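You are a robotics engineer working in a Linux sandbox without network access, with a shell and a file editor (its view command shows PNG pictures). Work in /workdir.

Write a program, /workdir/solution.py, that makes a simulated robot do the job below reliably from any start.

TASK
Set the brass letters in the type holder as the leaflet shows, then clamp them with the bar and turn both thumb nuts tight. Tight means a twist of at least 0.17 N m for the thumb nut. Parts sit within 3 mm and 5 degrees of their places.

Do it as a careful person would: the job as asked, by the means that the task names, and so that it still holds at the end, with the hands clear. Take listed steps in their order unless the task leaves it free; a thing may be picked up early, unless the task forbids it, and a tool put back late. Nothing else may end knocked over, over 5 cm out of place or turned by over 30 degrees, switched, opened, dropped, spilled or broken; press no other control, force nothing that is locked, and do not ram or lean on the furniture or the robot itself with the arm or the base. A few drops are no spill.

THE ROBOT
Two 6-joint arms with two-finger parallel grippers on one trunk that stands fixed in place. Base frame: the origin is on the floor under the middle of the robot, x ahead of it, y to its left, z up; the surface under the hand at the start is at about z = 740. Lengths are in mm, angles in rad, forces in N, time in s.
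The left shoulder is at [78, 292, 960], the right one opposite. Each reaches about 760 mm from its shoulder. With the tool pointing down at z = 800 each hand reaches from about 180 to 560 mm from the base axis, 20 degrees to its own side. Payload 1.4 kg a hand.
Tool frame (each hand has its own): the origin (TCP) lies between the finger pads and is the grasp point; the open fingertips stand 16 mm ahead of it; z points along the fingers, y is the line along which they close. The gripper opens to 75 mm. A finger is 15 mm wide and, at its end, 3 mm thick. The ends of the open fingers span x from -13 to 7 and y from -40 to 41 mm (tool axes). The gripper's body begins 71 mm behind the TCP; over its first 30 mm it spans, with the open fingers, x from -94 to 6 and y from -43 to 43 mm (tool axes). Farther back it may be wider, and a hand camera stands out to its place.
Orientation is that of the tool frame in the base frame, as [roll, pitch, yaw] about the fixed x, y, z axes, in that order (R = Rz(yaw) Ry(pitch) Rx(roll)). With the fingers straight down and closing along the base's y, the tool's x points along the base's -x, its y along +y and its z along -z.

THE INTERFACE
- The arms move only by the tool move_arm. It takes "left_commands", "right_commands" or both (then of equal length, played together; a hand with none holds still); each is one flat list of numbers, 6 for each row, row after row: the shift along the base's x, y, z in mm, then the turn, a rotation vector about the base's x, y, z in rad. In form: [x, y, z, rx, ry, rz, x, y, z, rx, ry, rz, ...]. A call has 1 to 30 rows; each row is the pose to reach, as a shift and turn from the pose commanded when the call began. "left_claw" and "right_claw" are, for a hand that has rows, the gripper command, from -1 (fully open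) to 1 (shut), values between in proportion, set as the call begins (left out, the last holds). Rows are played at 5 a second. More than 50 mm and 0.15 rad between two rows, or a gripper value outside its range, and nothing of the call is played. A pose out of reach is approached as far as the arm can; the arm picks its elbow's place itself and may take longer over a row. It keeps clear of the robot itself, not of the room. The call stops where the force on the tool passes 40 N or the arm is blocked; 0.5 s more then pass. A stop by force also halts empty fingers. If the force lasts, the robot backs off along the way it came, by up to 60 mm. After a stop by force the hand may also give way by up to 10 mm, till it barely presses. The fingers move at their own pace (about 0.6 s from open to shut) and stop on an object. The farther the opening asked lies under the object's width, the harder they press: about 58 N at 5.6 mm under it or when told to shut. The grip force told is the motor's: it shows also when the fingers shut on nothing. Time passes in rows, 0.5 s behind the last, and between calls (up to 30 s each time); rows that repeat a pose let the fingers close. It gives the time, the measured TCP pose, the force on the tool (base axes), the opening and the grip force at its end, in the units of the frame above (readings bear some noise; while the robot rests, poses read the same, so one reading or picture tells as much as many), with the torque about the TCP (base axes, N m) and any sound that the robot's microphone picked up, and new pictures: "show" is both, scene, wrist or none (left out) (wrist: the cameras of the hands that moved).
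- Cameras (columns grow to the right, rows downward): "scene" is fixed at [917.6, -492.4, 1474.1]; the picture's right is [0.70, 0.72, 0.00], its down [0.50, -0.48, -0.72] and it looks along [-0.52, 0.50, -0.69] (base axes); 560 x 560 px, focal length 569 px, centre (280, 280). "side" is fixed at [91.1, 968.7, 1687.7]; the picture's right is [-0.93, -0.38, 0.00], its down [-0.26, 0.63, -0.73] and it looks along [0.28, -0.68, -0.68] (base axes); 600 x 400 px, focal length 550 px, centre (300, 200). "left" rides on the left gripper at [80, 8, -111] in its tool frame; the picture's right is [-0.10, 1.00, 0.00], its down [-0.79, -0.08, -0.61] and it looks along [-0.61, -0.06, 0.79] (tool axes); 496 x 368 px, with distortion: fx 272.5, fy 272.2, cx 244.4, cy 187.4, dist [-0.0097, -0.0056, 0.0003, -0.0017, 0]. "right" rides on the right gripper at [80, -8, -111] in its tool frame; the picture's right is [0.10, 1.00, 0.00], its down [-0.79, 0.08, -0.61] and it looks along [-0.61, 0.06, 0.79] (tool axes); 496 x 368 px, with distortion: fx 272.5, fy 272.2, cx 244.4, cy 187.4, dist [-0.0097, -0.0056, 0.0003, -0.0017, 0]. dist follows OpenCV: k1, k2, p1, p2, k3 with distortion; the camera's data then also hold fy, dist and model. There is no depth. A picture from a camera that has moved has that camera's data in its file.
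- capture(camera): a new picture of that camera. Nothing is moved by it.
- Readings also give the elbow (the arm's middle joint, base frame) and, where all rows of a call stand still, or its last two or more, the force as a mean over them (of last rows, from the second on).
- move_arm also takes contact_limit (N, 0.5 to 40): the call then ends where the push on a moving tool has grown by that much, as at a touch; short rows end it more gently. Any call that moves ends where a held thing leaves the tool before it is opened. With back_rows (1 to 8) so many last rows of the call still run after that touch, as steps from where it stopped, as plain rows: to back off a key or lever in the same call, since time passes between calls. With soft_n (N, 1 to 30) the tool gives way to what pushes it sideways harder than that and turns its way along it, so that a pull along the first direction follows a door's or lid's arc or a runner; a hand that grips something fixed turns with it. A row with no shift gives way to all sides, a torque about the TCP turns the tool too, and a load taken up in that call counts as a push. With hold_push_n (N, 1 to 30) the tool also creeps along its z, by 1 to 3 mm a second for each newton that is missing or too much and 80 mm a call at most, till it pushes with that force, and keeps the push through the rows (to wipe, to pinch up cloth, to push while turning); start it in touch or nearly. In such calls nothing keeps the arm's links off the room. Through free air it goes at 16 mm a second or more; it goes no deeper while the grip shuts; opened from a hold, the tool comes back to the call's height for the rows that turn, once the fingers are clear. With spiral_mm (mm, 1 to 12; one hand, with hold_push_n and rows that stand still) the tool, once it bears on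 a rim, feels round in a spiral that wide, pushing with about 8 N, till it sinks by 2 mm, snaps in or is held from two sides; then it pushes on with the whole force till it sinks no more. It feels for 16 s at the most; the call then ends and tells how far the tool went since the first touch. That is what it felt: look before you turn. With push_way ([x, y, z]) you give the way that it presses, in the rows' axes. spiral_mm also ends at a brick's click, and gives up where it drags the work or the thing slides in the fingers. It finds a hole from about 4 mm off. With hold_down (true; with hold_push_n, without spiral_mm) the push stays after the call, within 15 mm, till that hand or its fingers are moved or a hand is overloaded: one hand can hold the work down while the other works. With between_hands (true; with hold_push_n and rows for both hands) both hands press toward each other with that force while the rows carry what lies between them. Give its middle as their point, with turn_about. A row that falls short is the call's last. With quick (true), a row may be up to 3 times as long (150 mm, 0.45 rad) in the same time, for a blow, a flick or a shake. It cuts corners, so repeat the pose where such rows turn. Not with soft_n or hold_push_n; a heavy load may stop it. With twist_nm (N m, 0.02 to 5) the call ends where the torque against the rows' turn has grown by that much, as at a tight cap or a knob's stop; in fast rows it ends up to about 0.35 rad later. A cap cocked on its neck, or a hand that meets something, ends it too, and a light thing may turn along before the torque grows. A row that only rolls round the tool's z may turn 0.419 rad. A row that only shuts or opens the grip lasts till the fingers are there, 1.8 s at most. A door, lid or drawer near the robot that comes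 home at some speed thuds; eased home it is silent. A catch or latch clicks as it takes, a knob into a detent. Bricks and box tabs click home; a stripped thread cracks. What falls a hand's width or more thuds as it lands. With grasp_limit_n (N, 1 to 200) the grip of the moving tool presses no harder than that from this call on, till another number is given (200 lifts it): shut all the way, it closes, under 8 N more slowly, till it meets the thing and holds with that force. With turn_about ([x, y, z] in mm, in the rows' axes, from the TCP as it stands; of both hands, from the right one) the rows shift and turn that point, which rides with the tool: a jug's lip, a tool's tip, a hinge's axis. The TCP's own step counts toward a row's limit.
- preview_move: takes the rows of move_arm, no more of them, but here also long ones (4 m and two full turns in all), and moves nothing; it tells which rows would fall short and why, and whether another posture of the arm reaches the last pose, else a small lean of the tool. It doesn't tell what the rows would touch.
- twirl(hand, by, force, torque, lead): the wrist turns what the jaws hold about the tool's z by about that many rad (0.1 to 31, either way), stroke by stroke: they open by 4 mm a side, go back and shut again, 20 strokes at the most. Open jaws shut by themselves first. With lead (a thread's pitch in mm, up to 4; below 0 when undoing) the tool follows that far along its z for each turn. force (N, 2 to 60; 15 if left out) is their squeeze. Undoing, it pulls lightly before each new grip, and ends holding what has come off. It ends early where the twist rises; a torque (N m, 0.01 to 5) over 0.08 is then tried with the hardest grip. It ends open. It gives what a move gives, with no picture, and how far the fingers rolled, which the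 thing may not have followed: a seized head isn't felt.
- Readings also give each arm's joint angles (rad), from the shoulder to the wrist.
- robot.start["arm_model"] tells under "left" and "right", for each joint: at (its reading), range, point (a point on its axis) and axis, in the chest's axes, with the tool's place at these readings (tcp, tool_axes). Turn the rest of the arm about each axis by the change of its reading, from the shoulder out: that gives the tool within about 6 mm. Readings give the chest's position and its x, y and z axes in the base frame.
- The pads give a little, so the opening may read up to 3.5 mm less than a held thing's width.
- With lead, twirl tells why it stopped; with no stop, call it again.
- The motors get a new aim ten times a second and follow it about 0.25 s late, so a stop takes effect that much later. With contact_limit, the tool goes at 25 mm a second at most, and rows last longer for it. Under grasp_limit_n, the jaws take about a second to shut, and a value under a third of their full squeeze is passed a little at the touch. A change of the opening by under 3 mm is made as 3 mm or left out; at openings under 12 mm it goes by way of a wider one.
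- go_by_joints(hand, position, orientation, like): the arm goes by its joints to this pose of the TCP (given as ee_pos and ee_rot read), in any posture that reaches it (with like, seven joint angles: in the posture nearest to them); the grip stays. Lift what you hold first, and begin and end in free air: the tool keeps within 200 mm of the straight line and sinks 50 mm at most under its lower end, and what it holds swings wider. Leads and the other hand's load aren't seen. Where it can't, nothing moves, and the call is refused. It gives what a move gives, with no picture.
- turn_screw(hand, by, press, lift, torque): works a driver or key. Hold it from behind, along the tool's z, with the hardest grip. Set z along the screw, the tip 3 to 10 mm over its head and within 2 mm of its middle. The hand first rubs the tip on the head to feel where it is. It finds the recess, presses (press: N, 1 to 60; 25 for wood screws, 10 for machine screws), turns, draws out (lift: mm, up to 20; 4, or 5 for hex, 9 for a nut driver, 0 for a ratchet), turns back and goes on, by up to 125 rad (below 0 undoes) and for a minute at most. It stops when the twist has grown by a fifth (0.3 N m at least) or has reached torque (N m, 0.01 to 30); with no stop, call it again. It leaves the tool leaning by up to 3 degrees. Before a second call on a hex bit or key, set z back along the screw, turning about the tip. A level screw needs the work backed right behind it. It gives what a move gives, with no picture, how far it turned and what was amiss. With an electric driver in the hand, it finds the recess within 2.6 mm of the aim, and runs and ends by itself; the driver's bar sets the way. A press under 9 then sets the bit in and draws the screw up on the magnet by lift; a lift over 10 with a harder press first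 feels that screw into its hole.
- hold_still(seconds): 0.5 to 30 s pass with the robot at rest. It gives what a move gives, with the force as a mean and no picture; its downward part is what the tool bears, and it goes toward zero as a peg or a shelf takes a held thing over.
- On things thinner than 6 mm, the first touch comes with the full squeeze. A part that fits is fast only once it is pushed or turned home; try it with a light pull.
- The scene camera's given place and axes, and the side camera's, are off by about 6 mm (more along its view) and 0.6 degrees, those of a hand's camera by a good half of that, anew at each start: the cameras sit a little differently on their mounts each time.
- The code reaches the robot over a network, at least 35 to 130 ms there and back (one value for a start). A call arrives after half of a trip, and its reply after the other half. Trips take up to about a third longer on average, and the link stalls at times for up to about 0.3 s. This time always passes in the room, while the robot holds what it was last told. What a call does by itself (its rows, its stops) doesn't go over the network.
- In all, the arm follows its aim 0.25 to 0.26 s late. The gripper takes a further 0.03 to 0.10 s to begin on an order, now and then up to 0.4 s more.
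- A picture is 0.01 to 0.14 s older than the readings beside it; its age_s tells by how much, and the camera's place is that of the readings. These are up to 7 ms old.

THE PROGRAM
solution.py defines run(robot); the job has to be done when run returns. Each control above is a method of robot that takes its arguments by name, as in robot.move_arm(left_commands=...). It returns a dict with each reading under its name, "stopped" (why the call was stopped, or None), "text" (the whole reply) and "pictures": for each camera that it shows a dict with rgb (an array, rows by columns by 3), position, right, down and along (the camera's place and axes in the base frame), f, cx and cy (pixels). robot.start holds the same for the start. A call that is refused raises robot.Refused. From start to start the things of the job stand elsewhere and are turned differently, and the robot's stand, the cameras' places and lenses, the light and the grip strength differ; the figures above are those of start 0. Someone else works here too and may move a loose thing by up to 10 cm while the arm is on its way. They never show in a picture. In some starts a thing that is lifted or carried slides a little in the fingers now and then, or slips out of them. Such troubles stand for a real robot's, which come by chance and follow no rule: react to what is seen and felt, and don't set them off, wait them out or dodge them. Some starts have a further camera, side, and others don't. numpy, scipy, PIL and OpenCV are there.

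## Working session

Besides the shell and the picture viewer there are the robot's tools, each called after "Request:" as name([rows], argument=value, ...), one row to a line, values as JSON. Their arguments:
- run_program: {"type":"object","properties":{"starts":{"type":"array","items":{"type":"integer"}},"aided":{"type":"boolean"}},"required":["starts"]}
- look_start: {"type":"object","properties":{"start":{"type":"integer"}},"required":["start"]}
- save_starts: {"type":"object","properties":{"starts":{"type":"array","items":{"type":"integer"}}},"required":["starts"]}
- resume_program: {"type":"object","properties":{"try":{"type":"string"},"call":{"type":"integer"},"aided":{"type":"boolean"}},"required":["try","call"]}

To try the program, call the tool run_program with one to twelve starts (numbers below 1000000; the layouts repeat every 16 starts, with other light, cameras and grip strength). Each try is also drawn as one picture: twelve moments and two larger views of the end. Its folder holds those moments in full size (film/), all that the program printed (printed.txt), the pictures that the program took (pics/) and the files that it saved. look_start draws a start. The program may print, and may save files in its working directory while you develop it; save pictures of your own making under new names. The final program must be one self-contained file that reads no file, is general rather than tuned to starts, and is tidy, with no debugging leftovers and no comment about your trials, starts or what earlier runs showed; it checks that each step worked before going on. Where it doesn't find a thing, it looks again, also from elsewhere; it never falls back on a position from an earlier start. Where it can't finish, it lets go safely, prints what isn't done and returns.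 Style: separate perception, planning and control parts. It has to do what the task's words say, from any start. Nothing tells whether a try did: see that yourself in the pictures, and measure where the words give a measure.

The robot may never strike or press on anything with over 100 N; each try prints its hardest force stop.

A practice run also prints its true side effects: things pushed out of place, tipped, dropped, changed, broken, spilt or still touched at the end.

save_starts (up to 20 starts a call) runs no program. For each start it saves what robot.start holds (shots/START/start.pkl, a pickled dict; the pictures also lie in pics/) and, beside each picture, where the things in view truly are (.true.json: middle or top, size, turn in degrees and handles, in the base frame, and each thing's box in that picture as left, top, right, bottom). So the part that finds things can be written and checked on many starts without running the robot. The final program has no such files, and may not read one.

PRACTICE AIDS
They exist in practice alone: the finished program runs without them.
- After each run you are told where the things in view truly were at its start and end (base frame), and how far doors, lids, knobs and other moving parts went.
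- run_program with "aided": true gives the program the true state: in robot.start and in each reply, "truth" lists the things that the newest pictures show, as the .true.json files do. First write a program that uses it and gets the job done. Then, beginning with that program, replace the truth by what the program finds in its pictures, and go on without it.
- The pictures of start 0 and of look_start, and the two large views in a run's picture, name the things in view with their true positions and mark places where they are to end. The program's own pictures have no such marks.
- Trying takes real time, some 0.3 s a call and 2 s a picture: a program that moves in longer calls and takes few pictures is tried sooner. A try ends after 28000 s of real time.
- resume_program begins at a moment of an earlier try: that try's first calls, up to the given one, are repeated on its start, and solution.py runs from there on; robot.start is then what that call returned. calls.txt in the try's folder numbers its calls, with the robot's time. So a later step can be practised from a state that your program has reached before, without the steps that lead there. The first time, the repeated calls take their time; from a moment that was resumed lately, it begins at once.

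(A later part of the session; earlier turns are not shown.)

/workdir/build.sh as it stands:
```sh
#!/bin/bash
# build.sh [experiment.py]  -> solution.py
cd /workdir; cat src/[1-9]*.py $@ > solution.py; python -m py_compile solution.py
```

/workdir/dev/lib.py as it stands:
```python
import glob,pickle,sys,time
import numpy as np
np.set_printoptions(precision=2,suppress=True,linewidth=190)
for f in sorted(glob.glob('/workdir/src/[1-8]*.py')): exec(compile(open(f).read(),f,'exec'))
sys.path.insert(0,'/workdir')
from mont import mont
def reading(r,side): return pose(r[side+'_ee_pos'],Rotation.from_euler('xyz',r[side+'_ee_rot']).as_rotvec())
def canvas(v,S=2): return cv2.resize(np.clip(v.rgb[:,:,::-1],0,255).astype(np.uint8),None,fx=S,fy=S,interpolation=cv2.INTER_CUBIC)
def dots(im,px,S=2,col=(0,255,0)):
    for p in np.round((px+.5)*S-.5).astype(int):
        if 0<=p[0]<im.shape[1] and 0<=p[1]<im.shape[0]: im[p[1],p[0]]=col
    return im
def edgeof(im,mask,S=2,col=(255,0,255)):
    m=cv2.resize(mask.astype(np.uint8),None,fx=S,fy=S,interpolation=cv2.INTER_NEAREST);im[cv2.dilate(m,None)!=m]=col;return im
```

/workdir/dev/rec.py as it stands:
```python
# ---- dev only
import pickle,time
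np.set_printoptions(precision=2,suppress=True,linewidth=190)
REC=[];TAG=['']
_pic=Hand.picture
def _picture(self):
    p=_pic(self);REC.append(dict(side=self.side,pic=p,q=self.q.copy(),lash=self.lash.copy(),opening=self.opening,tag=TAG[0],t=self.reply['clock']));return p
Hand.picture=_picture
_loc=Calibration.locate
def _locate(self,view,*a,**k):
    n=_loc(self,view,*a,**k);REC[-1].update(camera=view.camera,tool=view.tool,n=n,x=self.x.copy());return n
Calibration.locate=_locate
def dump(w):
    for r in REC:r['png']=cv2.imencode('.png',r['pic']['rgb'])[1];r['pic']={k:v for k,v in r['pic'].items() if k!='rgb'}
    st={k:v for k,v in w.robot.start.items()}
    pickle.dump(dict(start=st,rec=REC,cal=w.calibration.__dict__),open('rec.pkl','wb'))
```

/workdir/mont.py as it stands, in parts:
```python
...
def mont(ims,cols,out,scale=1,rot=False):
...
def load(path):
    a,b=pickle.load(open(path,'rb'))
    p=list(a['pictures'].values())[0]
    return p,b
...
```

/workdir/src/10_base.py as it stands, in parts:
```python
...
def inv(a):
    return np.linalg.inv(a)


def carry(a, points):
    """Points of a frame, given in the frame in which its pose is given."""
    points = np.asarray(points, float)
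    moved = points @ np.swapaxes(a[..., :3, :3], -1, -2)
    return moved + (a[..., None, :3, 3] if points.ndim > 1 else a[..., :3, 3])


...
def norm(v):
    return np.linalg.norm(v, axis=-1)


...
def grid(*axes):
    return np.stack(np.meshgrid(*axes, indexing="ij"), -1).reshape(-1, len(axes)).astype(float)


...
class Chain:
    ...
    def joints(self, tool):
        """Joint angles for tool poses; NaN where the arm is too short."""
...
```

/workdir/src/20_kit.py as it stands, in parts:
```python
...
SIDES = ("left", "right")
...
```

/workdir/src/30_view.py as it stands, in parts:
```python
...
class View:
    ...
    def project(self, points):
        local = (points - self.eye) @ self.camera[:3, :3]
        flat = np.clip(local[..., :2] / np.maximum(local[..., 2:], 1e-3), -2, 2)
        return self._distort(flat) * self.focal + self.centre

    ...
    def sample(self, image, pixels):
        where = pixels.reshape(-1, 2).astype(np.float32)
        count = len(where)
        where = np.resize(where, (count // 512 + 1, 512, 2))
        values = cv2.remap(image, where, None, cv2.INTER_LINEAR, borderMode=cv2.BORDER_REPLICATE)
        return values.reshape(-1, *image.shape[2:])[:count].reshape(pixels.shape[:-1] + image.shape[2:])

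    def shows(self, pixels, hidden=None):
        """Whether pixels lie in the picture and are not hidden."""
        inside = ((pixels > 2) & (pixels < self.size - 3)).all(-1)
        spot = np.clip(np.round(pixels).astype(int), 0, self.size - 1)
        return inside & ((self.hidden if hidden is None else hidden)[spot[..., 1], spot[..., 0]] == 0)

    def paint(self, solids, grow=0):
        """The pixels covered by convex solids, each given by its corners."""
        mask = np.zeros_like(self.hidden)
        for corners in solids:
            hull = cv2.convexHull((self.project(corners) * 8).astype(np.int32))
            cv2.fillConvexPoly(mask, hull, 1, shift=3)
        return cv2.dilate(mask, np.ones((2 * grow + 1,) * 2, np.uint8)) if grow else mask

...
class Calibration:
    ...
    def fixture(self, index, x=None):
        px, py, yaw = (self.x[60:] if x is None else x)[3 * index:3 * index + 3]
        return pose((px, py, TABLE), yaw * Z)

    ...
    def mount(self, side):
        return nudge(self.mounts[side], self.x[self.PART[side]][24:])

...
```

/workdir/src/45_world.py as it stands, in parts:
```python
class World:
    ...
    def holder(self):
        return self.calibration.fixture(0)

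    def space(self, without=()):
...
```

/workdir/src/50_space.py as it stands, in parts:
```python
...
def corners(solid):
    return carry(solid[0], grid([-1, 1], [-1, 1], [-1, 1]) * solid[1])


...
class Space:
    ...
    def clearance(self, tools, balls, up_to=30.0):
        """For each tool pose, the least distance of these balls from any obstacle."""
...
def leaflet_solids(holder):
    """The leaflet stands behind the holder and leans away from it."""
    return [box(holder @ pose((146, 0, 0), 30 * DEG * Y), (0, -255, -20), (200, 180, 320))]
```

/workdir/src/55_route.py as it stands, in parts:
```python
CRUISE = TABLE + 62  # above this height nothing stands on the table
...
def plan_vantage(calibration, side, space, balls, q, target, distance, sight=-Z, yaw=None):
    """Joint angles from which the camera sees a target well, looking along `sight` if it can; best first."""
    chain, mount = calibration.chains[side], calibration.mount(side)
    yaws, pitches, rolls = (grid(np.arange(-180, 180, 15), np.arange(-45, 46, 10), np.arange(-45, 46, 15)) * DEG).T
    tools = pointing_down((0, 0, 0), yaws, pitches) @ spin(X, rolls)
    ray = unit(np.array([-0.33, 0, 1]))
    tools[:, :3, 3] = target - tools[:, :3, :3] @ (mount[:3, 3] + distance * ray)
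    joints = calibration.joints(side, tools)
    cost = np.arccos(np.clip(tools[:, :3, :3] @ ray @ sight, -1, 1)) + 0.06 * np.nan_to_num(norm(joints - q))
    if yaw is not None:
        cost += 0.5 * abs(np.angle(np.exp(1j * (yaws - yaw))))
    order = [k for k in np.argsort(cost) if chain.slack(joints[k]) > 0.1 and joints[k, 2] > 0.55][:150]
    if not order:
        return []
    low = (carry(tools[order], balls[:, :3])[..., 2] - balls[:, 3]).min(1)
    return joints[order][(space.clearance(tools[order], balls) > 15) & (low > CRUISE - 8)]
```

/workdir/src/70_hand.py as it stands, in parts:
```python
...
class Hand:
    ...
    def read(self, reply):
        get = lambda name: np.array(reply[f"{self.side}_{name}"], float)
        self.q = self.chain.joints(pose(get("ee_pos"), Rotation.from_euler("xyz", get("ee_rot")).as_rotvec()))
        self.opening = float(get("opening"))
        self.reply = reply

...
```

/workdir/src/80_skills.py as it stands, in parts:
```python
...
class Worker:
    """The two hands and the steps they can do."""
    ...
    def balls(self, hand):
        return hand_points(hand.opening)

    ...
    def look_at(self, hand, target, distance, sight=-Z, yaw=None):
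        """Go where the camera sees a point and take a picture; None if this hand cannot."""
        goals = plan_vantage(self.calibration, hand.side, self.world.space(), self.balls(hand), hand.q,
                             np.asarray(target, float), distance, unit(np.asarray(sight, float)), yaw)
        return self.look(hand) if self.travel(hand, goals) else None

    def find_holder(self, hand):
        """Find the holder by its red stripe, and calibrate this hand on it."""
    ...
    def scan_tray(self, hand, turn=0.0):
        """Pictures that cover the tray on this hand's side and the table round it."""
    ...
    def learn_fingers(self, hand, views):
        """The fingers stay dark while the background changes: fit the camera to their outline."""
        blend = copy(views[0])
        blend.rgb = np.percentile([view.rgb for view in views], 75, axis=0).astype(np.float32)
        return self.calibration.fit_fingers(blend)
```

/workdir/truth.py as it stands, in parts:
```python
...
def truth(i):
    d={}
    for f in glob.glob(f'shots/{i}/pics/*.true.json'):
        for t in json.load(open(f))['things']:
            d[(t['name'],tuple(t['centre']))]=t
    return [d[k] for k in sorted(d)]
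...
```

View /workdir/start0/pics/000_scene.png

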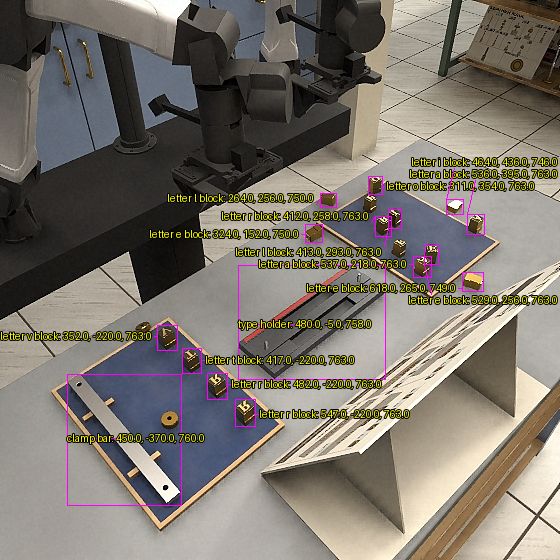

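```bash
cd /workdir && cat truth.py mont.py && ls runs | tail -20 && python -c "
from truth import truth
for i in (0,13,15,8):
    print(i)
    for t in truth(i): print('  ',t)
" | cut -c1-220 | head -90
```

```text
import json,glob,sys
def truth(i):
    d={}
    for f in glob.glob(f'shots/{i}/pics/*.true.json'):
        for t in json.load(open(f))['things']:
            d[(t['name'],tuple(t['centre']))]=t
    return [d[k] for k in sorted(d)]
if __name__=='__main__':
  for i in map(int,sys.argv[1:]):
    print('---',i)
    for t in truth(i):
        print(' ',t['name'],t['centre'],t['size'],t['yaw'],t['tilt'],{k:v for k,v in t.items() if k not in('name','centre','size','yaw','tilt','box')})
import sys,cv2,numpy as np
def mont(ims,cols,out,scale=1,rot=False):
    ims=[cv2.imread(i) if isinstance(i,str) else i for i in ims]
    if rot: ims=[i[::-1,::-1] for i in ims]
    if scale!=1: ims=[cv2.resize(i,None,fx=scale,fy=scale,interpolation=cv2.INTER_CUBIC if scale>1 else cv2.INTER_AREA) for i in ims]
    h=max(i.shape[0] for i in ims);w=max(i.shape[1] for i in ims)
    rows=(len(ims)+cols-1)//cols
    o=np.zeros((rows*h,cols*w,3),np.uint8)
    for k,i in enumerate(ims):
        if i.ndim==2:i=np.dstack([i]*3)
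        o[k//cols*h:k//cols*h+i.shape[0],k%cols*w:k%cols*w+i.shape[1]]=i
    cv2.imwrite(out,o)
import pickle
def load(path):
    a,b=pickle.load(open(path,'rb'))
    p=list(a['pictures'].values())[0]
    return p,b
def bgr(path): return np.ascontiguousarray(load(path)[0]['rgb'][:,:,::-1])
005_start3
006_start3
006_start4
006_start5
006_start6
007_start1
007_start10
007_start4
008_start12
008_start3
008_start5
009_start3
009_start5
010_start4
011_start4
012_start3
013_start0
013_start13
013_start15
014_start13
0
   {'name': 'clamp bar', 'centre': [450.0, -370.0, 760.0], 'size': [260.0, 21.0, 8.0], 'yaw': 0.0, 'tilt': 0, 'foot_top_z': [756.0, 764.0], 'box': [-7, 247, 0, 258]}
   {'name': 'letter a block', 'centre': [536.0, 395.0, 763.0], 'size': [21.0, 22.0, 31.0], 'yaw': -89.0, 'tilt': 0, 'foot_top_z': [748.0, 779.0], 'box': [378, 198, 394, 212]}
   {'name': 'letter a block', 'centre': [537.0, 218.0, 763.0], 'size': [21.0, 22.0, 31.0], 'yaw': -90.0, 'tilt': 0, 'foot_top_z': [748.0, 779.0], 'box': [274, 207, 288, 227]}
   {'name': 'letter e block', 'centre': [324.0, 152.0, 750.0], 'size': [18.0, 22.0, 31.0], 'yaw': -7.0, 'tilt': 96, 'foot_top_z': [738.0, 763.0], 'box': [213, 93, 238, 111]}
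   {'name': 'letter e block', 'centre': [529.0, 256.0, 763.0], 'size': [18.0, 22.0, 31.0], 'yaw': -138.0, 'tilt': 0, 'foot_top_z': [748.0, 779.0], 'box': [294, 202, 312, 223]}
   {'name': 'letter e block', 'centre': [618.0, 265.0, 749.0], 'size': [18.0, 22.0, 31.0], 'yaw': 98.0, 'tilt': 90, 'foot_top_z': [740.0, 758.0], 'box': [298, 232, 313, 250]}
   {'name': 'letter i block', 'centre': [464.0, 436.0, 746.0], 'size': [13.0, 22.0, 31.0], 'yaw': -51.0, 'tilt': 90, 'foot_top_z': [740.0, 753.0], 'box': [401, 158, 426, 175]}
   {'name': 'letter l block', 'centre': [264.0, 256.0, 750.0], 'size': [17.0, 22.0, 31.0], 'yaw': 110.0, 'tilt': 96, 'foot_top_z': [738.0, 763.0], 'box': [291, 28, 315, 60]}
   {'name': 'letter l block', 'centre': [413.0, 293.0, 763.0], 'size': [17.0, 22.0, 31.0], 'yaw': -91.0, 'tilt': 0, 'foot_top_z': [748.0, 779.0], 'box': [321, 141, 338, 162]}
   {'name': 'letter o block', 'centre': [311.0, 354.0, 763.0], 'size': [21.0, 22.0, 31.0], 'yaw': 70.0, 'tilt': 0, 'foot_top_z': [748.0, 779.0], 'box': [367, 63, 399, 90]}
   {'name': 'letter r block', 'centre': [412.0, 258.0, 763.0], 'size': [20.0, 22.0, 31.0], 'yaw': -102.0, 'tilt': 0, 'foot_top_z': [748.0, 779.0], 'box': [295, 143, 315, 165]}
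   {'name': 'letter r block', 'centre': [482.0, -220.0, 763.0], 'size': [20.0, 22.0, 31.0], 'yaw': -90.0, 'tilt': 0, 'foot_top_z': [748.0, 779.0], 'box': [20, 207, 46, 226]}
   {'name': 'letter r block', 'centre': [547.0, -220.0, 763.0], 'size': [20.0, 22.0, 31.0], 'yaw': -90.0, 'tilt': 0, 'foot_top_z': [748.0, 779.0], 'box': [41, 232, 64, 251]}
   {'name': 'letter t block', 'centre': [417.0, -220.0, 763.0], 'size': [19.0, 22.0, 31.0], 'yaw': -90.0, 'tilt': 0, 'foot_top_z': [748.0, 779.0], 'box': [-4, 177, 25, 197]}
   {'name': 'letter v block', 'centre': [352.0, -220.0, 763.0], 'size': [22.0, 22.0, 31.0], 'yaw': -90.0, 'tilt': 0, 'foot_top_z': [748.0, 779.0], 'box': [-14, 142, 1, 163]}
   {'name': 'type holder', 'centre': [480.0, -5.0, 758.0], 'size': [270.0, 86.0, 37.0], 'yaw': -90.0, 'tilt': 0, 'foot_top_z': [740.0, 777.0], 'box': [64, 170, 231, 227]}
13
   {'name': 'clamp bar', 'centre': [350.0, -420.0, 760.0], 'size': [260.0, 21.0, 8.0], 'yaw': 0.0, 'tilt': 0, 'foot_top_z': [756.0, 764.0]}
   {'name': 'letter a block', 'centre': [177.0, 178.0, 750.0], 'size': [21.0, 22.0, 31.0], 'yaw': -2.0, 'tilt': 90, 'foot_top_z': [740.0, 761.0]}
   {'name': 'letter a block', 'centre': [421.0, 299.0, 763.0], 'size': [21.0, 22.0, 31.0], 'yaw': -44.0, 'tilt': 0, 'foot_top_z': [748.0, 779.0], 'box': [305, 109, 334, 141]}
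   {'name': 'letter e block', 'centre': [342.0, 135.0, 763.0], 'size': [18.0, 22.0, 31.0], 'yaw': -69.0, 'tilt': 0, 'foot_top_z': [748.0, 779.0], 'box': [155, 61, 184, 94]}
   {'name': 'letter e block', 'centre': [397.0, 247.0, 763.0], 'size': [18.0, 22.0, 31.0], 'yaw': -33.0, 'tilt': 0, 'foot_top_z': [748.0, 779.0], 'box': [264, 97, 288, 127]}
   {'name': 'letter e block', 'centre': [517.0, 224.0, 749.0], 'size': [18.0, 22.0, 31.0], 'yaw': -168.0, 'tilt': 90, 'foot_top_z': [740.0, 758.0], 'box': [254, 170, 272, 194]}
   {'name': 'letter i block', 'centre': [283.0, 271.0, 763.0], 'size': [13.0, 22.0, 31.0], 'yaw': 149.0, 'tilt': 0, 'foot_top_z': [748.0, 779.0], 'box': [282, -5, 311, 9]}
   {'name': 'letter l block', 'centre': [179.0, 221.0, 755.0], 'size': [17.0, 22.0, 31.0], 'yaw': 99.0, 'tilt': 0, 'foot_top_z': [740.0, 771.0]}
   {'name': 'letter l block', 'centre': [435.0, 167.0, 763.0], 'size': [17.0, 22.0, 31.0], 'yaw': 21.0, 'tilt': 0, 'foot_top_z': [748.0, 779.0], 'box': [205, 133, 226, 161]}
   {'name': 'letter o block', 'centre': [178.0, 261.0, 750.0], 'size': [21.0, 22.0, 31.0], 'yaw': 129.0, 'tilt': 90, 'foot_top_z': [740.0, 761.0]}
   {'name': 'letter r block', 'centre': [321.0, 246.0, 763.0], 'size': [20.0, 22.0, 31.0], 'yaw': -28.0, 'tilt': 0, 'foot_top_z': [748.0, 779.0], 'box': [258, 25, 286, 60]}
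   {'name': 'letter r block', 'centre': [417.0, -505.0, 755.0], 'size': [20.0, 22.0, 31.0], 'yaw': 19.0, 'tilt': 0, 'foot_top_z': [740.0, 771.0]}
   {'name': 'letter r block', 'centre': [447.0, -270.0, 763.0], 'size': [20.0, 22.0, 31.0], 'yaw': -90.0, 'tilt': 0, 'foot_top_z': [748.0, 779.0]}
   {'name': 'letter t block', 'centre': [193.0, -489.0, 755.0], 'size': [19.0, 22.0, 31.0], 'yaw': 178.0, 'tilt': 0, 'foot_top_z': [740.0, 771.0]}
   {'name': 'letter v block', 'centre': [252.0, -270.0, 763.0], 'size': [22.0, 22.0, 31.0], 'yaw': -90.0, 'tilt': 0, 'foot_top_z': [748.0, 779.0]}
   {'name': 'type holder', 'centre': [380.0, -55.0, 758.0], 'size': [270.0, 86.0, 37.0], 'yaw': -90.0, 'tilt': 0, 'foot_top_z': [740.0, 777.0], 'box': [-14, 74, 151, 163]}
15
   {'name': 'clamp bar', 'centre': [400.0, -470.0, 760.0], 'size': [260.0, 21.0, 8.0], 'yaw': 0.0, 'tilt': 0, 'foot_top_z': [756.0, 764.0]}
   {'name': 'letter a block', 'centre': [345.0, 277.0, 763.0], 'size': [21.0, 22.0, 31.0], 'yaw': -92.0, 'tilt': 0, 'foot_top_z': [748.0, 779.0], 'box': [333, 84, 361, 110]}
   {'name': 'letter a block', 'centre': [465.0, 160.0, 763.0], 'size': [21.0, 22.0, 31.0], 'yaw': -141.0, 'tilt': 0, 'foot_top_z': [748.0, 779.0], 'box': [245, 177, 266, 203]}
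   {'name': 'letter e block', 'centre': [215.0, 166.0, 750.0], 'size': [18.0, 22.0, 31.0], 'yaw': 100.0, 'tilt': 96, 'foot_top_z': [738.0, 763.0]}
   {'name': 'letter e block', 'centre': [364.0, 173.0, 763.0], 'size': [18.0, 22.0, 31.0], 'yaw': 164.0, 'tilt': 0, 'foot_top_z': [748.0, 779.0], 'box': [249, 111, 269, 136]}
   {'name': 'letter e block', 'centre': [512.0, 209.0, 763.0], 'size': [18.0, 22.0, 31.0], 'yaw': -160.0, 'tilt': 0, 'foot_top_z': [748.0, 779.0], 'box': [280, 198, 300, 223]}
   {'name': 'letter i block', 'centre': [374.0, 45.0, 746.0], 'size': [13.0, 22.0, 31.0], 'yaw': 104.0, 'tilt': 90, 'foot_top_z': [740.0, 753.0], 'box': [147, 126, 176, 147]}
   {'name': 'letter l block', 'centre': [234.0, 99.0, 755.0], 'size': [17.0, 22.0, 31.0], 'yaw': 57.0, 'tilt': 0, 'foot_top_z': [740.0, 771.0], 'box': [158, -5, 186, 20]}
   {'name': 'letter l block', 'centre': [572.0, 158.0, 748.0], 'size': [17.0, 22.0, 31.0], 'yaw': -158.0, 'tilt': 90, 'foot_top_z': [740.0, 757.0], 'box': [249, 224, 268, 245]}
   {'name': 'letter o block', 'centre': [277.0, 280.0, 763.0], 'size': [21.0, 22.0, 31.0], 'yaw': 99.0, 'tilt': 0, 'foot_top_z': [748.0, 779.0], 'box': [340, 16, 372, 47]}
   {'name': 'letter r block', 'centre': [303.0, 120.0, 763.0], 'size': [20.0, 22.0, 31.0], 'yaw': -90.0, 'tilt': 0, 'foot_top_z': [748.0, 779.0], 'box': [194, 62, 218, 90]}
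   {'name': 'letter r block', 'centre': [432.0, -320.0, 763.0], 'size': [20.0, 22.0, 31.0], 'yaw': -90.0, 'tilt': 0, 'foot_top_z': [748.0, 779.0]}
   {'name': 'letter r block', 'centre': [483.0, -550.0, 755.0], 'size': [20.0, 22.0, 31.0], 'yaw': -167.0, 'tilt': 0, 'foot_top_z': [740.0, 771.0]}
   {'name': 'letter t block', 'centre': [367.0, -320.0, 763.0], 'size': [19.0, 22.0, 31.0], 'yaw': -90.0, 'tilt': 0, 'foot_top_z': [748.0, 779.0]}
   {'name': 'letter v block', 'centre': [237.0, -391.0, 758.0], 'size': [22.0, 22.0, 31.0], 'yaw': -115.0, 'tilt': 24, 'foot_top_z': [740.0, 777.0]}
   {'name': 'type holder', 'centre': [430.0, -105.0, 758.0], 'size': [270.0, 86.0, 37.0], 'yaw': -90.0, 'tilt': 0, 'foot_top_z': [740.0, 777.0], 'box': [-14, 146, 159, 222]}
8
   {'name': 'clamp bar', 'centre': [500.0, -520.0, 760.0], 'size': [260.0, 21.0, 8.0], 'yaw': 0.0, 'tilt': 0, 'foot_top_z': [756.0, 764.0]}
   {'name': 'letter a block', 'centre': [459.0, 106.0, 763.0], 'size': [21.0, 22.0, 31.0], 'yaw': -176.0, 'tilt': 0, 'foot_top_z': [748.0, 779.0], 'box': [34, 201, 61, 222]}
   {'name': 'letter a block', 'centre': [545.0, 276.0, 750.0], 'size': [21.0, 22.0, 31.0], 'yaw': -156.0, 'tilt': 96, 'foot_top_z': [738.0, 763.0]}
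   {'name': 'letter e block', 'centre': [506.0, 141.0, 763.0], 'size': [18.0, 22.0, 31.0], 'yaw': 108.0, 'tilt': 0, 'foot_top_z': [748.0, 779.0], 'box': [68, 219, 91, 241]}
   {'name': 'letter e block', 'centre': [650.0, 116.0, 763.0], 'size': [18.0, 22.0, 31.0], 'yaw': 129.0, 'tilt': 0, 'foot_top_z': [748.0, 779.0]}
   {'name': 'letter e block', 'centre': [650.0, 191.0, 763.0], 'size': [18.0, 22.0, 31.0], 'yaw': -61.0, 'tilt': 0, 'foot_top_z': [748.0, 779.0]}
   {'name': 'letter i block', 'centre': [480.0, 238.0, 763.0], 'size': [13.0, 22.0, 31.0], 'yaw': -108.0, 'tilt': 0, 'foot_top_z': [748.0, 779.0]}
   {'name': 'letter l block', 'centre': [432.0, 45.0, 763.0], 'size': [17.0, 22.0, 31.0], 'yaw': -27.0, 'tilt': 0, 'foot_top_z': [748.0, 779.0], 'box': [-10, 191, 16, 212]}
   {'name': 'letter l block', 'centre': [495.0, 77.0, 763.0], 'size': [17.0, 22.0, 31.0], 'yaw': -90.0, 'tilt': 0, 'foot_top_z': [748.0, 779.0], 'box': [29, 220, 54, 238]}
   {'name': 'letter o block', 'centre': [438.0, 237.0, 763.0], 'size': [21.0, 22.0, 31.0], 'yaw': -7.0, 'tilt': 0, 'foot_top_z': [748.0, 779.0], 'box': [107, 185, 129, 207]}
   {'name': 'letter r block', 'centre': [353.0, 65.0, 755.0], 'size': [20.0, 22.0, 31.0], 'yaw': 1.0, 'tilt': 0, 'foot_top_z': [740.0, 771.0], 'box': [-14, 145, 4, 167]}
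   {'name': 'letter r block', 'centre': [532.0, -370.0, 763.0], 'size': [20.0, 22.0, 31.0], 'yaw': -90.0, 'tilt': 0, 'foot_top_z': [748.0, 779.0]}
   {'name': 'letter r block', 'centre': [565.0, -590.0, 755.0], 'size': [20.0, 22.0, 31.0], 'yaw': 177.0, 'tilt': 0, 'foot_top_z': [740.0, 771.0]}
   {'name': 'letter t block', 'centre': [458.0, -607.0, 755.0], 'size': [19.0, 22.0, 31.0], 'yaw': 158.0, 'tilt': 0, 'foot_top_z': [740.0, 771.0]}
   {'name': 'letter v block', 'centre': [337.0, -372.0, 759.0], 'size': [22.0, 22.0, 31.0], 'yaw': 41.0, 'tilt': 16, 'foot_top_z': [740.0, 778.0]}
   {'name': 'type holder', 'centre': [530.0, -155.0, 758.0], 'size': [270.0, 86.0, 37.0], 'yaw': -90.0, 'tilt': 0, 'foot_top_z': [740.0, 777.0], 'box': [-14, 221, 22, 260]}
```

```bash
cd /workdir && ls runs/014_start13 runs/014_start13/pics | head -30; cat runs/014_start13/printed.txt | cut -c1-250 | tail -30; cat > v1.py <<'E'
exec(open('dev/lib.py').read())
D=pickle.load(open('runs/014_start13/rec.pkl','rb'))
for i,r in enumerate(D['rec']): print(i,r['side'],r['tag'],r.get('n'),end=' | ')
E
python v1.py
```

```text
runs/014_start13:
calls.txt
film
film.png
pics
printed.txt
rec.pkl
solution.py

runs/014_start13/pics:
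000_left.json
000_left.png
000_right.json
000_right.png
000_scene.json
000_scene.png
000_side.json
000_side.png
007_right.json
007_right.png
011_right.json
011_right.png
015_right.json
015_right.png
018_right.json
018_right.png
022_right.json
022_right.png
025_right.json
025_right.png
right fingers True
[-1, 242, 190, 184, 173, 216, 174, 311, 205, 159, 82, 35, 49, 228] [1.3  1.18 1.11 1.06 1.03 1.09] 60.4 52.01917839050293
left fingers True
[-1, 332, 276, 219, 208, 244, 278, 316, 199, 134, 93, 57, 82, 274] [1.2  1.08 1.2  1.03 1.05 1.2 ] 126.1 108.62305569648743
[ 376.55  -62.06   -0.02  351.41  229.12   -0.02  340.3  -352.04   -0.02]
198.3 169.47638082504272 [array([1.32, 1.08, 1.23, 1.04, 1.09, 1.15]), array([1.48, 1.2 , 1.14, 1.19, 1.08, 1.13])]
0 right holder 232 | 1 right holder 242 | 2 right holder 190 | 3 right holder 184 | 4 right holder 173 | 5 right holder 216 | 6 right holder 174 | 7 right tray 228 | 8 right tray 311 | 9 right tray 205 | 10 right tray 159 | 11 right tray 82 | 12 right tray 35 | 13 right tray 49 | 14 right tray 228 | 15 left holder 324 | 16 left holder 332 | 17 left holder 276 | 18 left holder 219 | 19 left holder 208 | 20 left holder 244 | 21 left holder 278 | 22 left tray 220 | 23 left tray 316 | 24 left tray 199 | 25 left tray 134 | 26 left tray 93 | 27 left tray 57 | 28 left tray 82 | 29 left tray 274 | 30 right clamp bar[350.0, -420.0, 760.0] 100 | 31 right clamp bar[350.0, -420.0, 760.0] 54 | 32 right clamp bar[350.0, -420.0, 760.0] 19 | 33 right letter r block[447.0, -270.0, 763.0] 29 | 34 right letter v block[252.0, -270.0, 763.0] 77 | 35 left letter e block[342.0, 135.0, 763.0] 200 | 36 left letter l block[435.0, 167.0, 763.0] 89 | 37 left letter a block[177.0, 178.0, 750.0] 111 | 38 left letter a block[177.0, 178.0, 750.0] 96 | 39 left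 letter e block[517.0, 224.0, 749.0] 92 | 40 left letter e block[517.0, 224.0, 749.0] 35 | 41 left letter e block[517.0, 224.0, 749.0] 0 | 42 left letter e block[517.0, 224.0, 749.0] 0 | 43 left letter e block[397.0, 247.0, 763.0] 47 | 44 left letter a block[421.0, 299.0, 763.0] 40 | 
```

```bash
cd /workdir && cat > v1.py <<'E'
exec(open('dev/lib.py').read())
D=pickle.load(open(sys.argv[1]+'/rec.pkl','rb'))
ims=[cv2.imdecode(D['rec'][int(i)]['png'],1)[:,:,::-1] for i in sys.argv[4:]]
mont(ims,int(sys.argv[2]),'pics/m.png',float(sys.argv[3]),rot=True)
E
python v1.py runs/014_start13 3 1 8 9 10 11 12 13 23 24 25 26 27 28; cp pics/m.png pics/m1.png; python v1.py runs/014_start13 3 1 30 32 33 34 35 36 37 39 40 41 42 43
```

```text
(no output)
```

View /workdir/pics/m1.png

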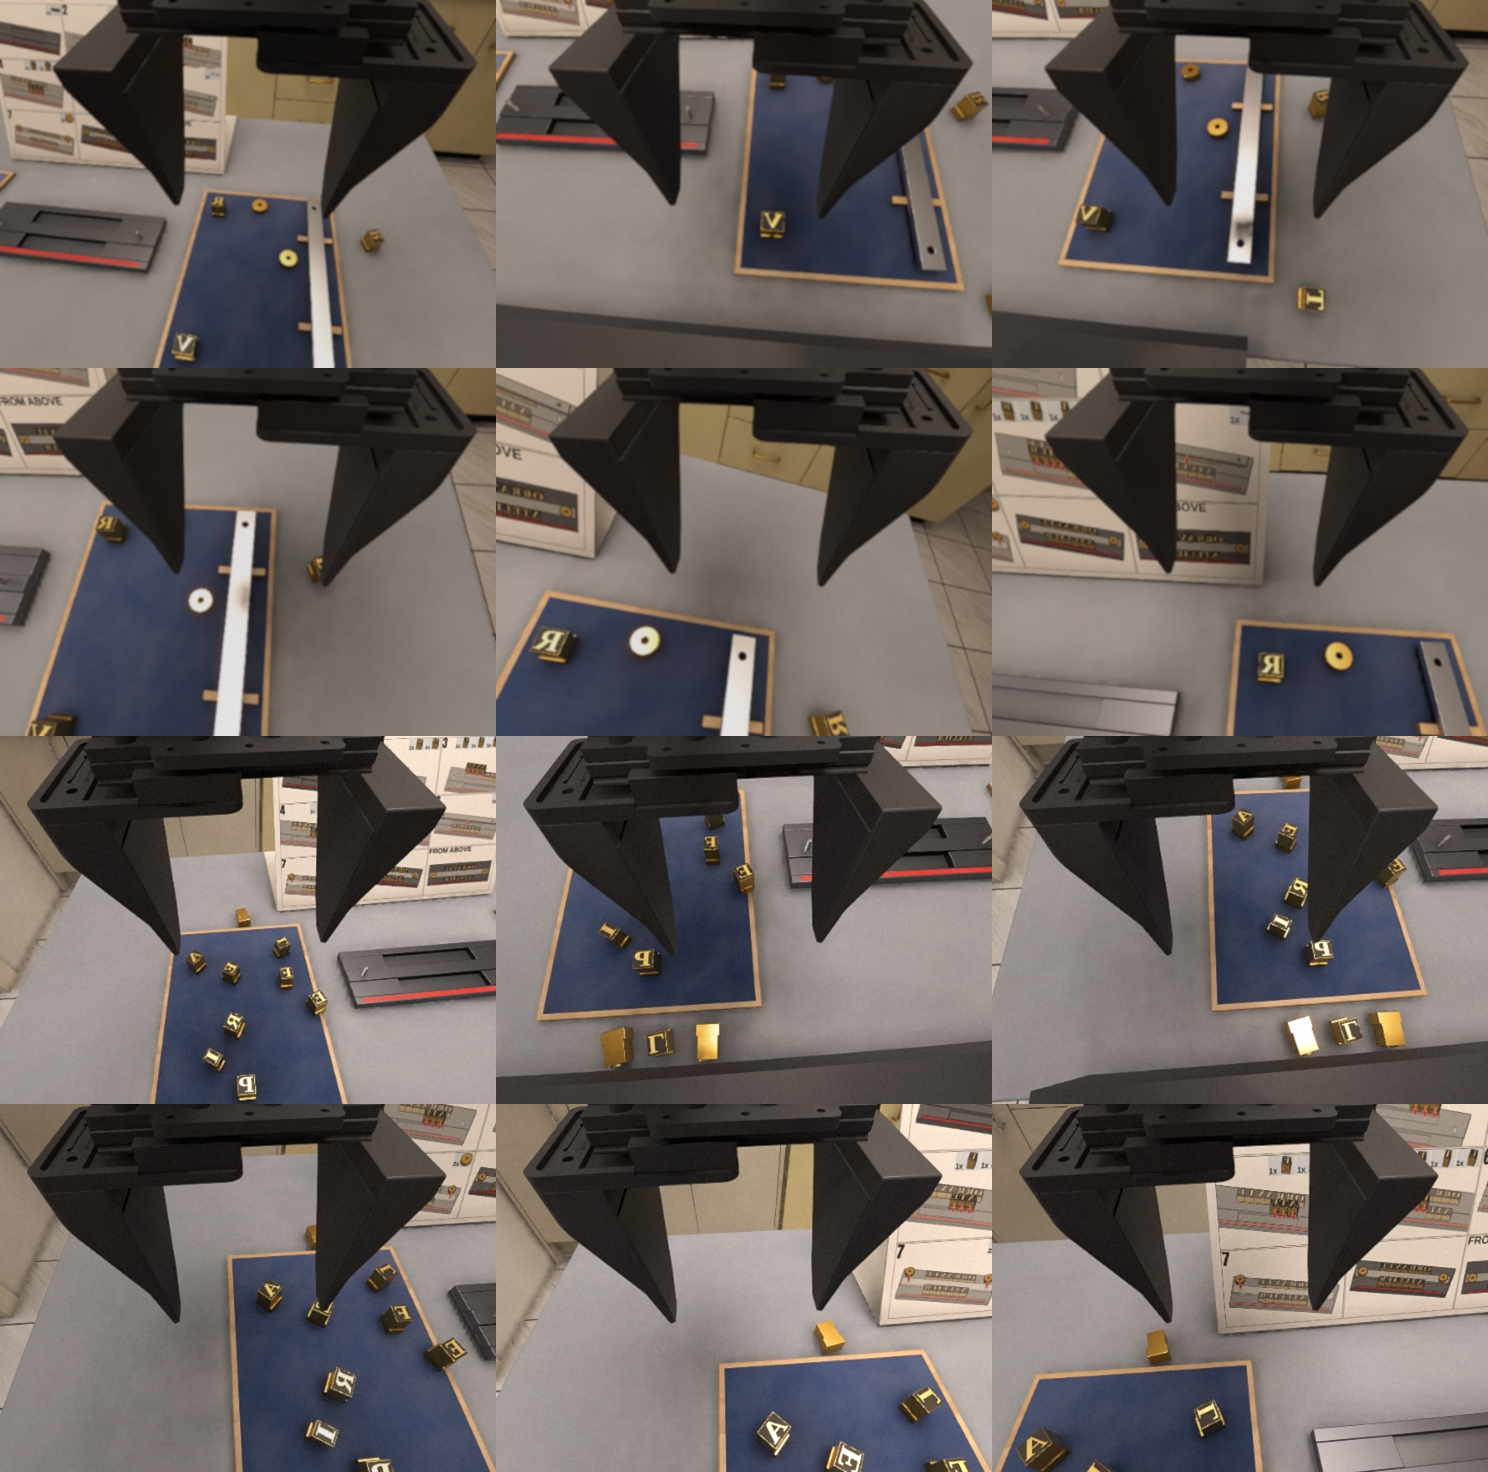

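View /workdir/pics/m.png

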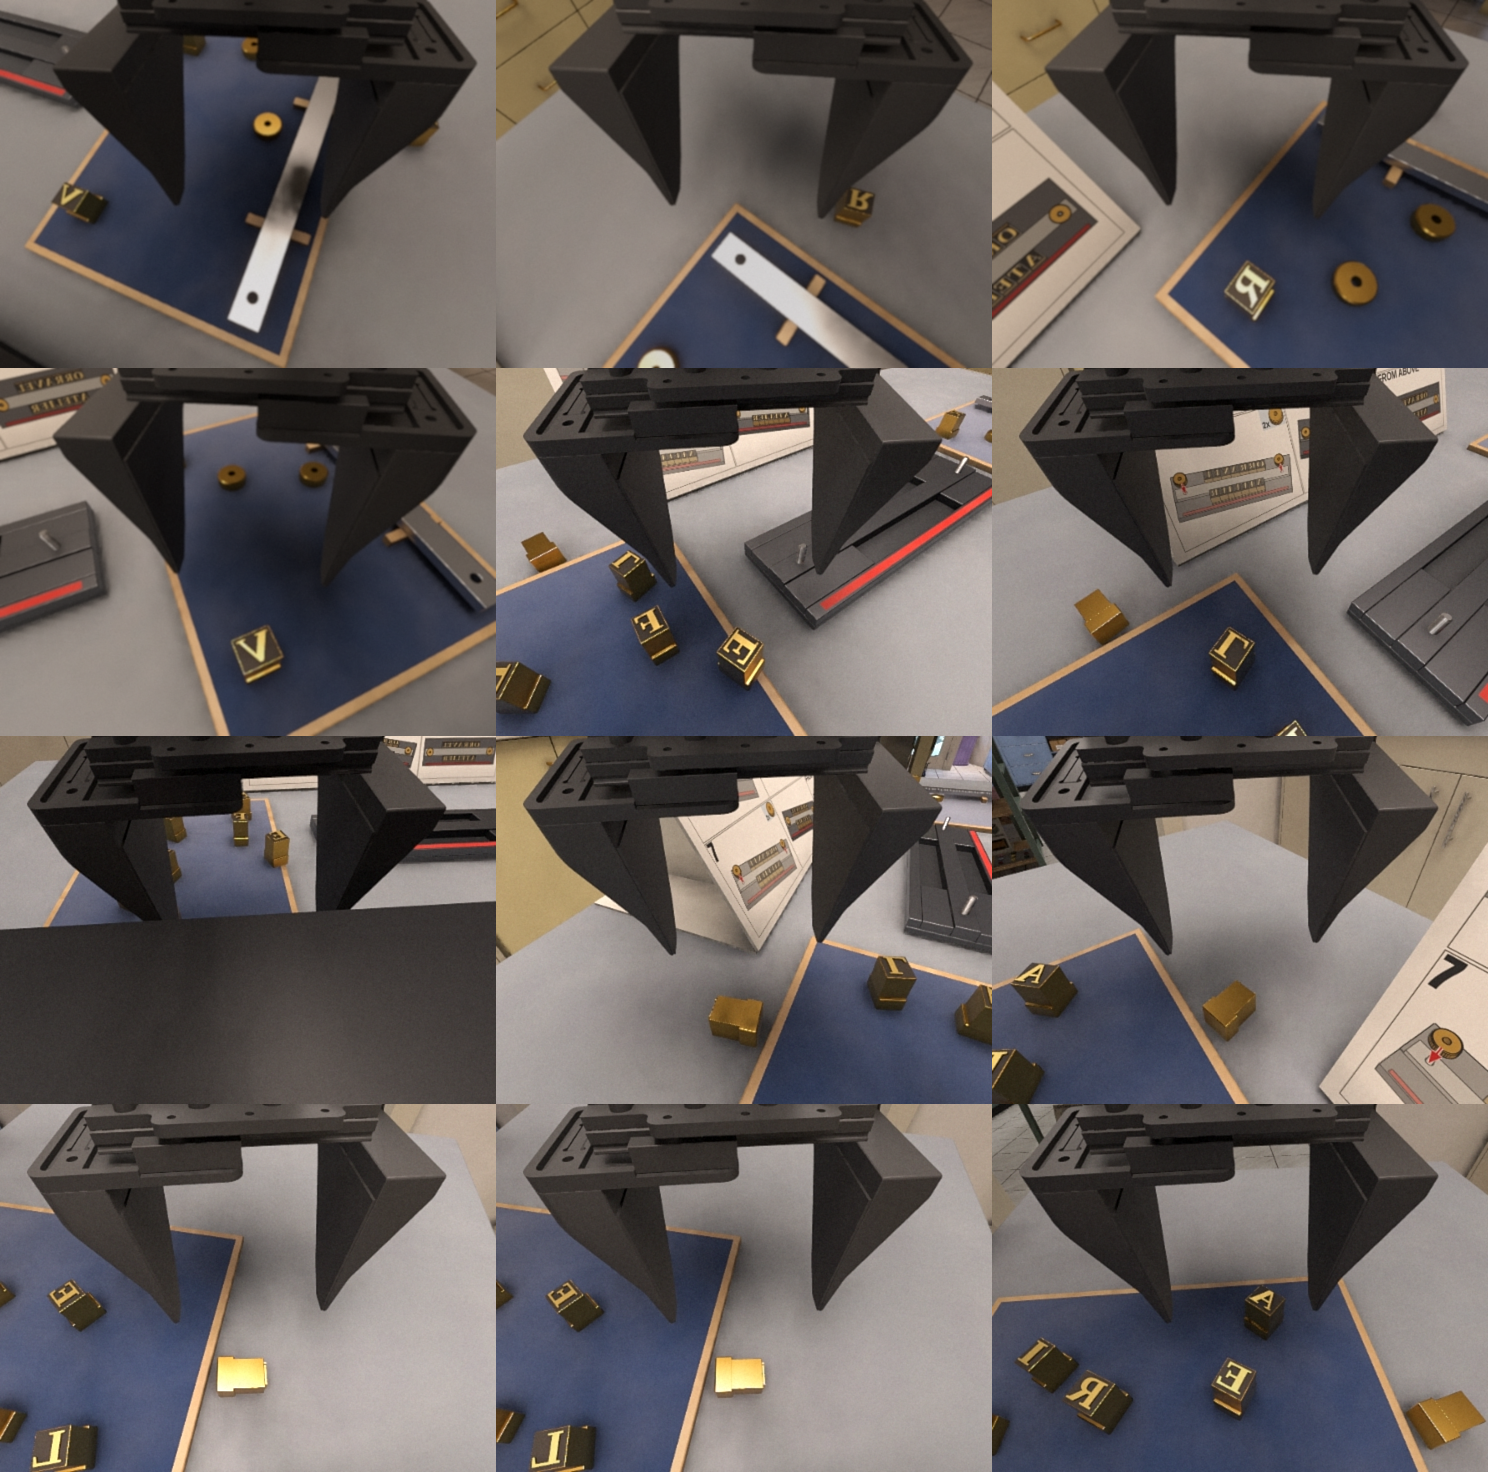

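```bash
cd /workdir && python - <<'E'
s=open('src/55_route.py').read()
s=s.replace("""    low = (carry(tools[order], balls[:, :3])[..., 2] - balls[:, 3]).min(1)
    return joints[order][(space.clearance(tools[order], balls) > 15) & (low > CRUISE - 8)]
""","""    low = (carry(tools[order], balls[:, :3])[..., 2] - balls[:, 3]).min(1)
    beam = np.c_[mount[:3, 3] + np.outer(np.arange(20, distance - 45, 10), ray), np.zeros(len(np.arange(20, distance - 45, 10)))]
    clear = (space.clearance(tools[order], balls) > 15) & (space.clearance(tools[order], beam) > 6)
    return joints[order][clear & (low > CRUISE - 8)]
""")
open('src/55_route.py','w').write(s)
E
cat > e2.py <<'E'


def blobs(w,V):
    xs,ys=np.arange(150,720,3.),np.arange(-700,560,3.)
    best=[]
    P=grid(xs,ys,[755]).reshape(len(xs),len(ys),3)
    vote,cnt=np.zeros((2,len(xs),len(ys)),np.float32)
    for v in V:
        if not getattr(v,'support',0):continue
        px=v.project(P);hid=v.hidden|v.paint([corners(s) for s in leaflet_solids(w.world.holder)][:0])
        seen=v.shows(px,hid)&(norm(P-v.eye)<420)
        b=cv2.morphologyEx((v.brass>0.9).astype(np.uint8),cv2.MORPH_OPEN,np.ones((3,3),np.uint8)).astype(np.float32)
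        vote+=seen*v.sample(b,px);cnt+=seen
    m=vote/np.maximum(cnt,1.5);L=carry(inv(w.world.holder),P)
    m[(L[...,0]>150)]=0
    m=cv2.GaussianBlur(m,(0,0),2.0);out=[]
    for _ in range(24):
        i,j=np.unravel_index(m.argmax(),m.shape)
        if m[i,j]<0.33:break
        out.append((P[i,j],m[i,j]));m[norm(P-P[i,j])<28]=0
    return out


def run(robot):
    w=Worker(robot);t0=time.time();cal=w.calibration
    rng=np.random.default_rng(0)
    try:
        VV=[]
        for side in SIDES[::-1]:
            h=w.hands[side];TAG[0]='holder';V=w.find_holder(h);print(side,'fingers',w.learn_fingers(h,V))
            TAG[0]='tray';V+=w.scan_tray(h);print([getattr(v,'support',-1) for v in V],h.stickiness,h.reply['clock'],time.time()-t0);VV+=V
        B=blobs(w,VV);print(len(B))
        for p,s in sorted(B,key=lambda b:-b[0][1]):
            h=w.hands['left' if p[1]>w.world.holder[1,3] else 'right'];TAG[0]='blob %d %d'%tuple(p[:2]);print(p,s)
            w.look_at(h,p+[0,0,12],140)
            a=rng.uniform(0,6.3)
            for b in (0,3.14) if p[1]>0 else (0,):w.look_at(h,p,175,(np.cos(a+b),np.sin(a+b),-1.2))
        TAG[0]='bar';h=w.hands['right']
        for dx in(-100,0,100):w.look_at(h,carry(cal.fixture(2),(dx,-75,24)),190,yaw=rng.uniform(-1,1))
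        TAG[0]='stud'
        for y in(-115,-60):
            for yaw in (0,1.5): w.look_at(h,carry(cal.fixture(0),(0,y,20)),150,(0.8*np.cos(yaw),0.8*np.sin(yaw),-1),yaw=yaw)
    finally:
        h=w.hands['right'];print(h.reply['clock'],time.time()-t0,[x.stickiness for x in w.hands.values()]);cal.chains=None;dump(w)
E
./build.sh dev/rec.py e2.py
```

```text
(no output)
```

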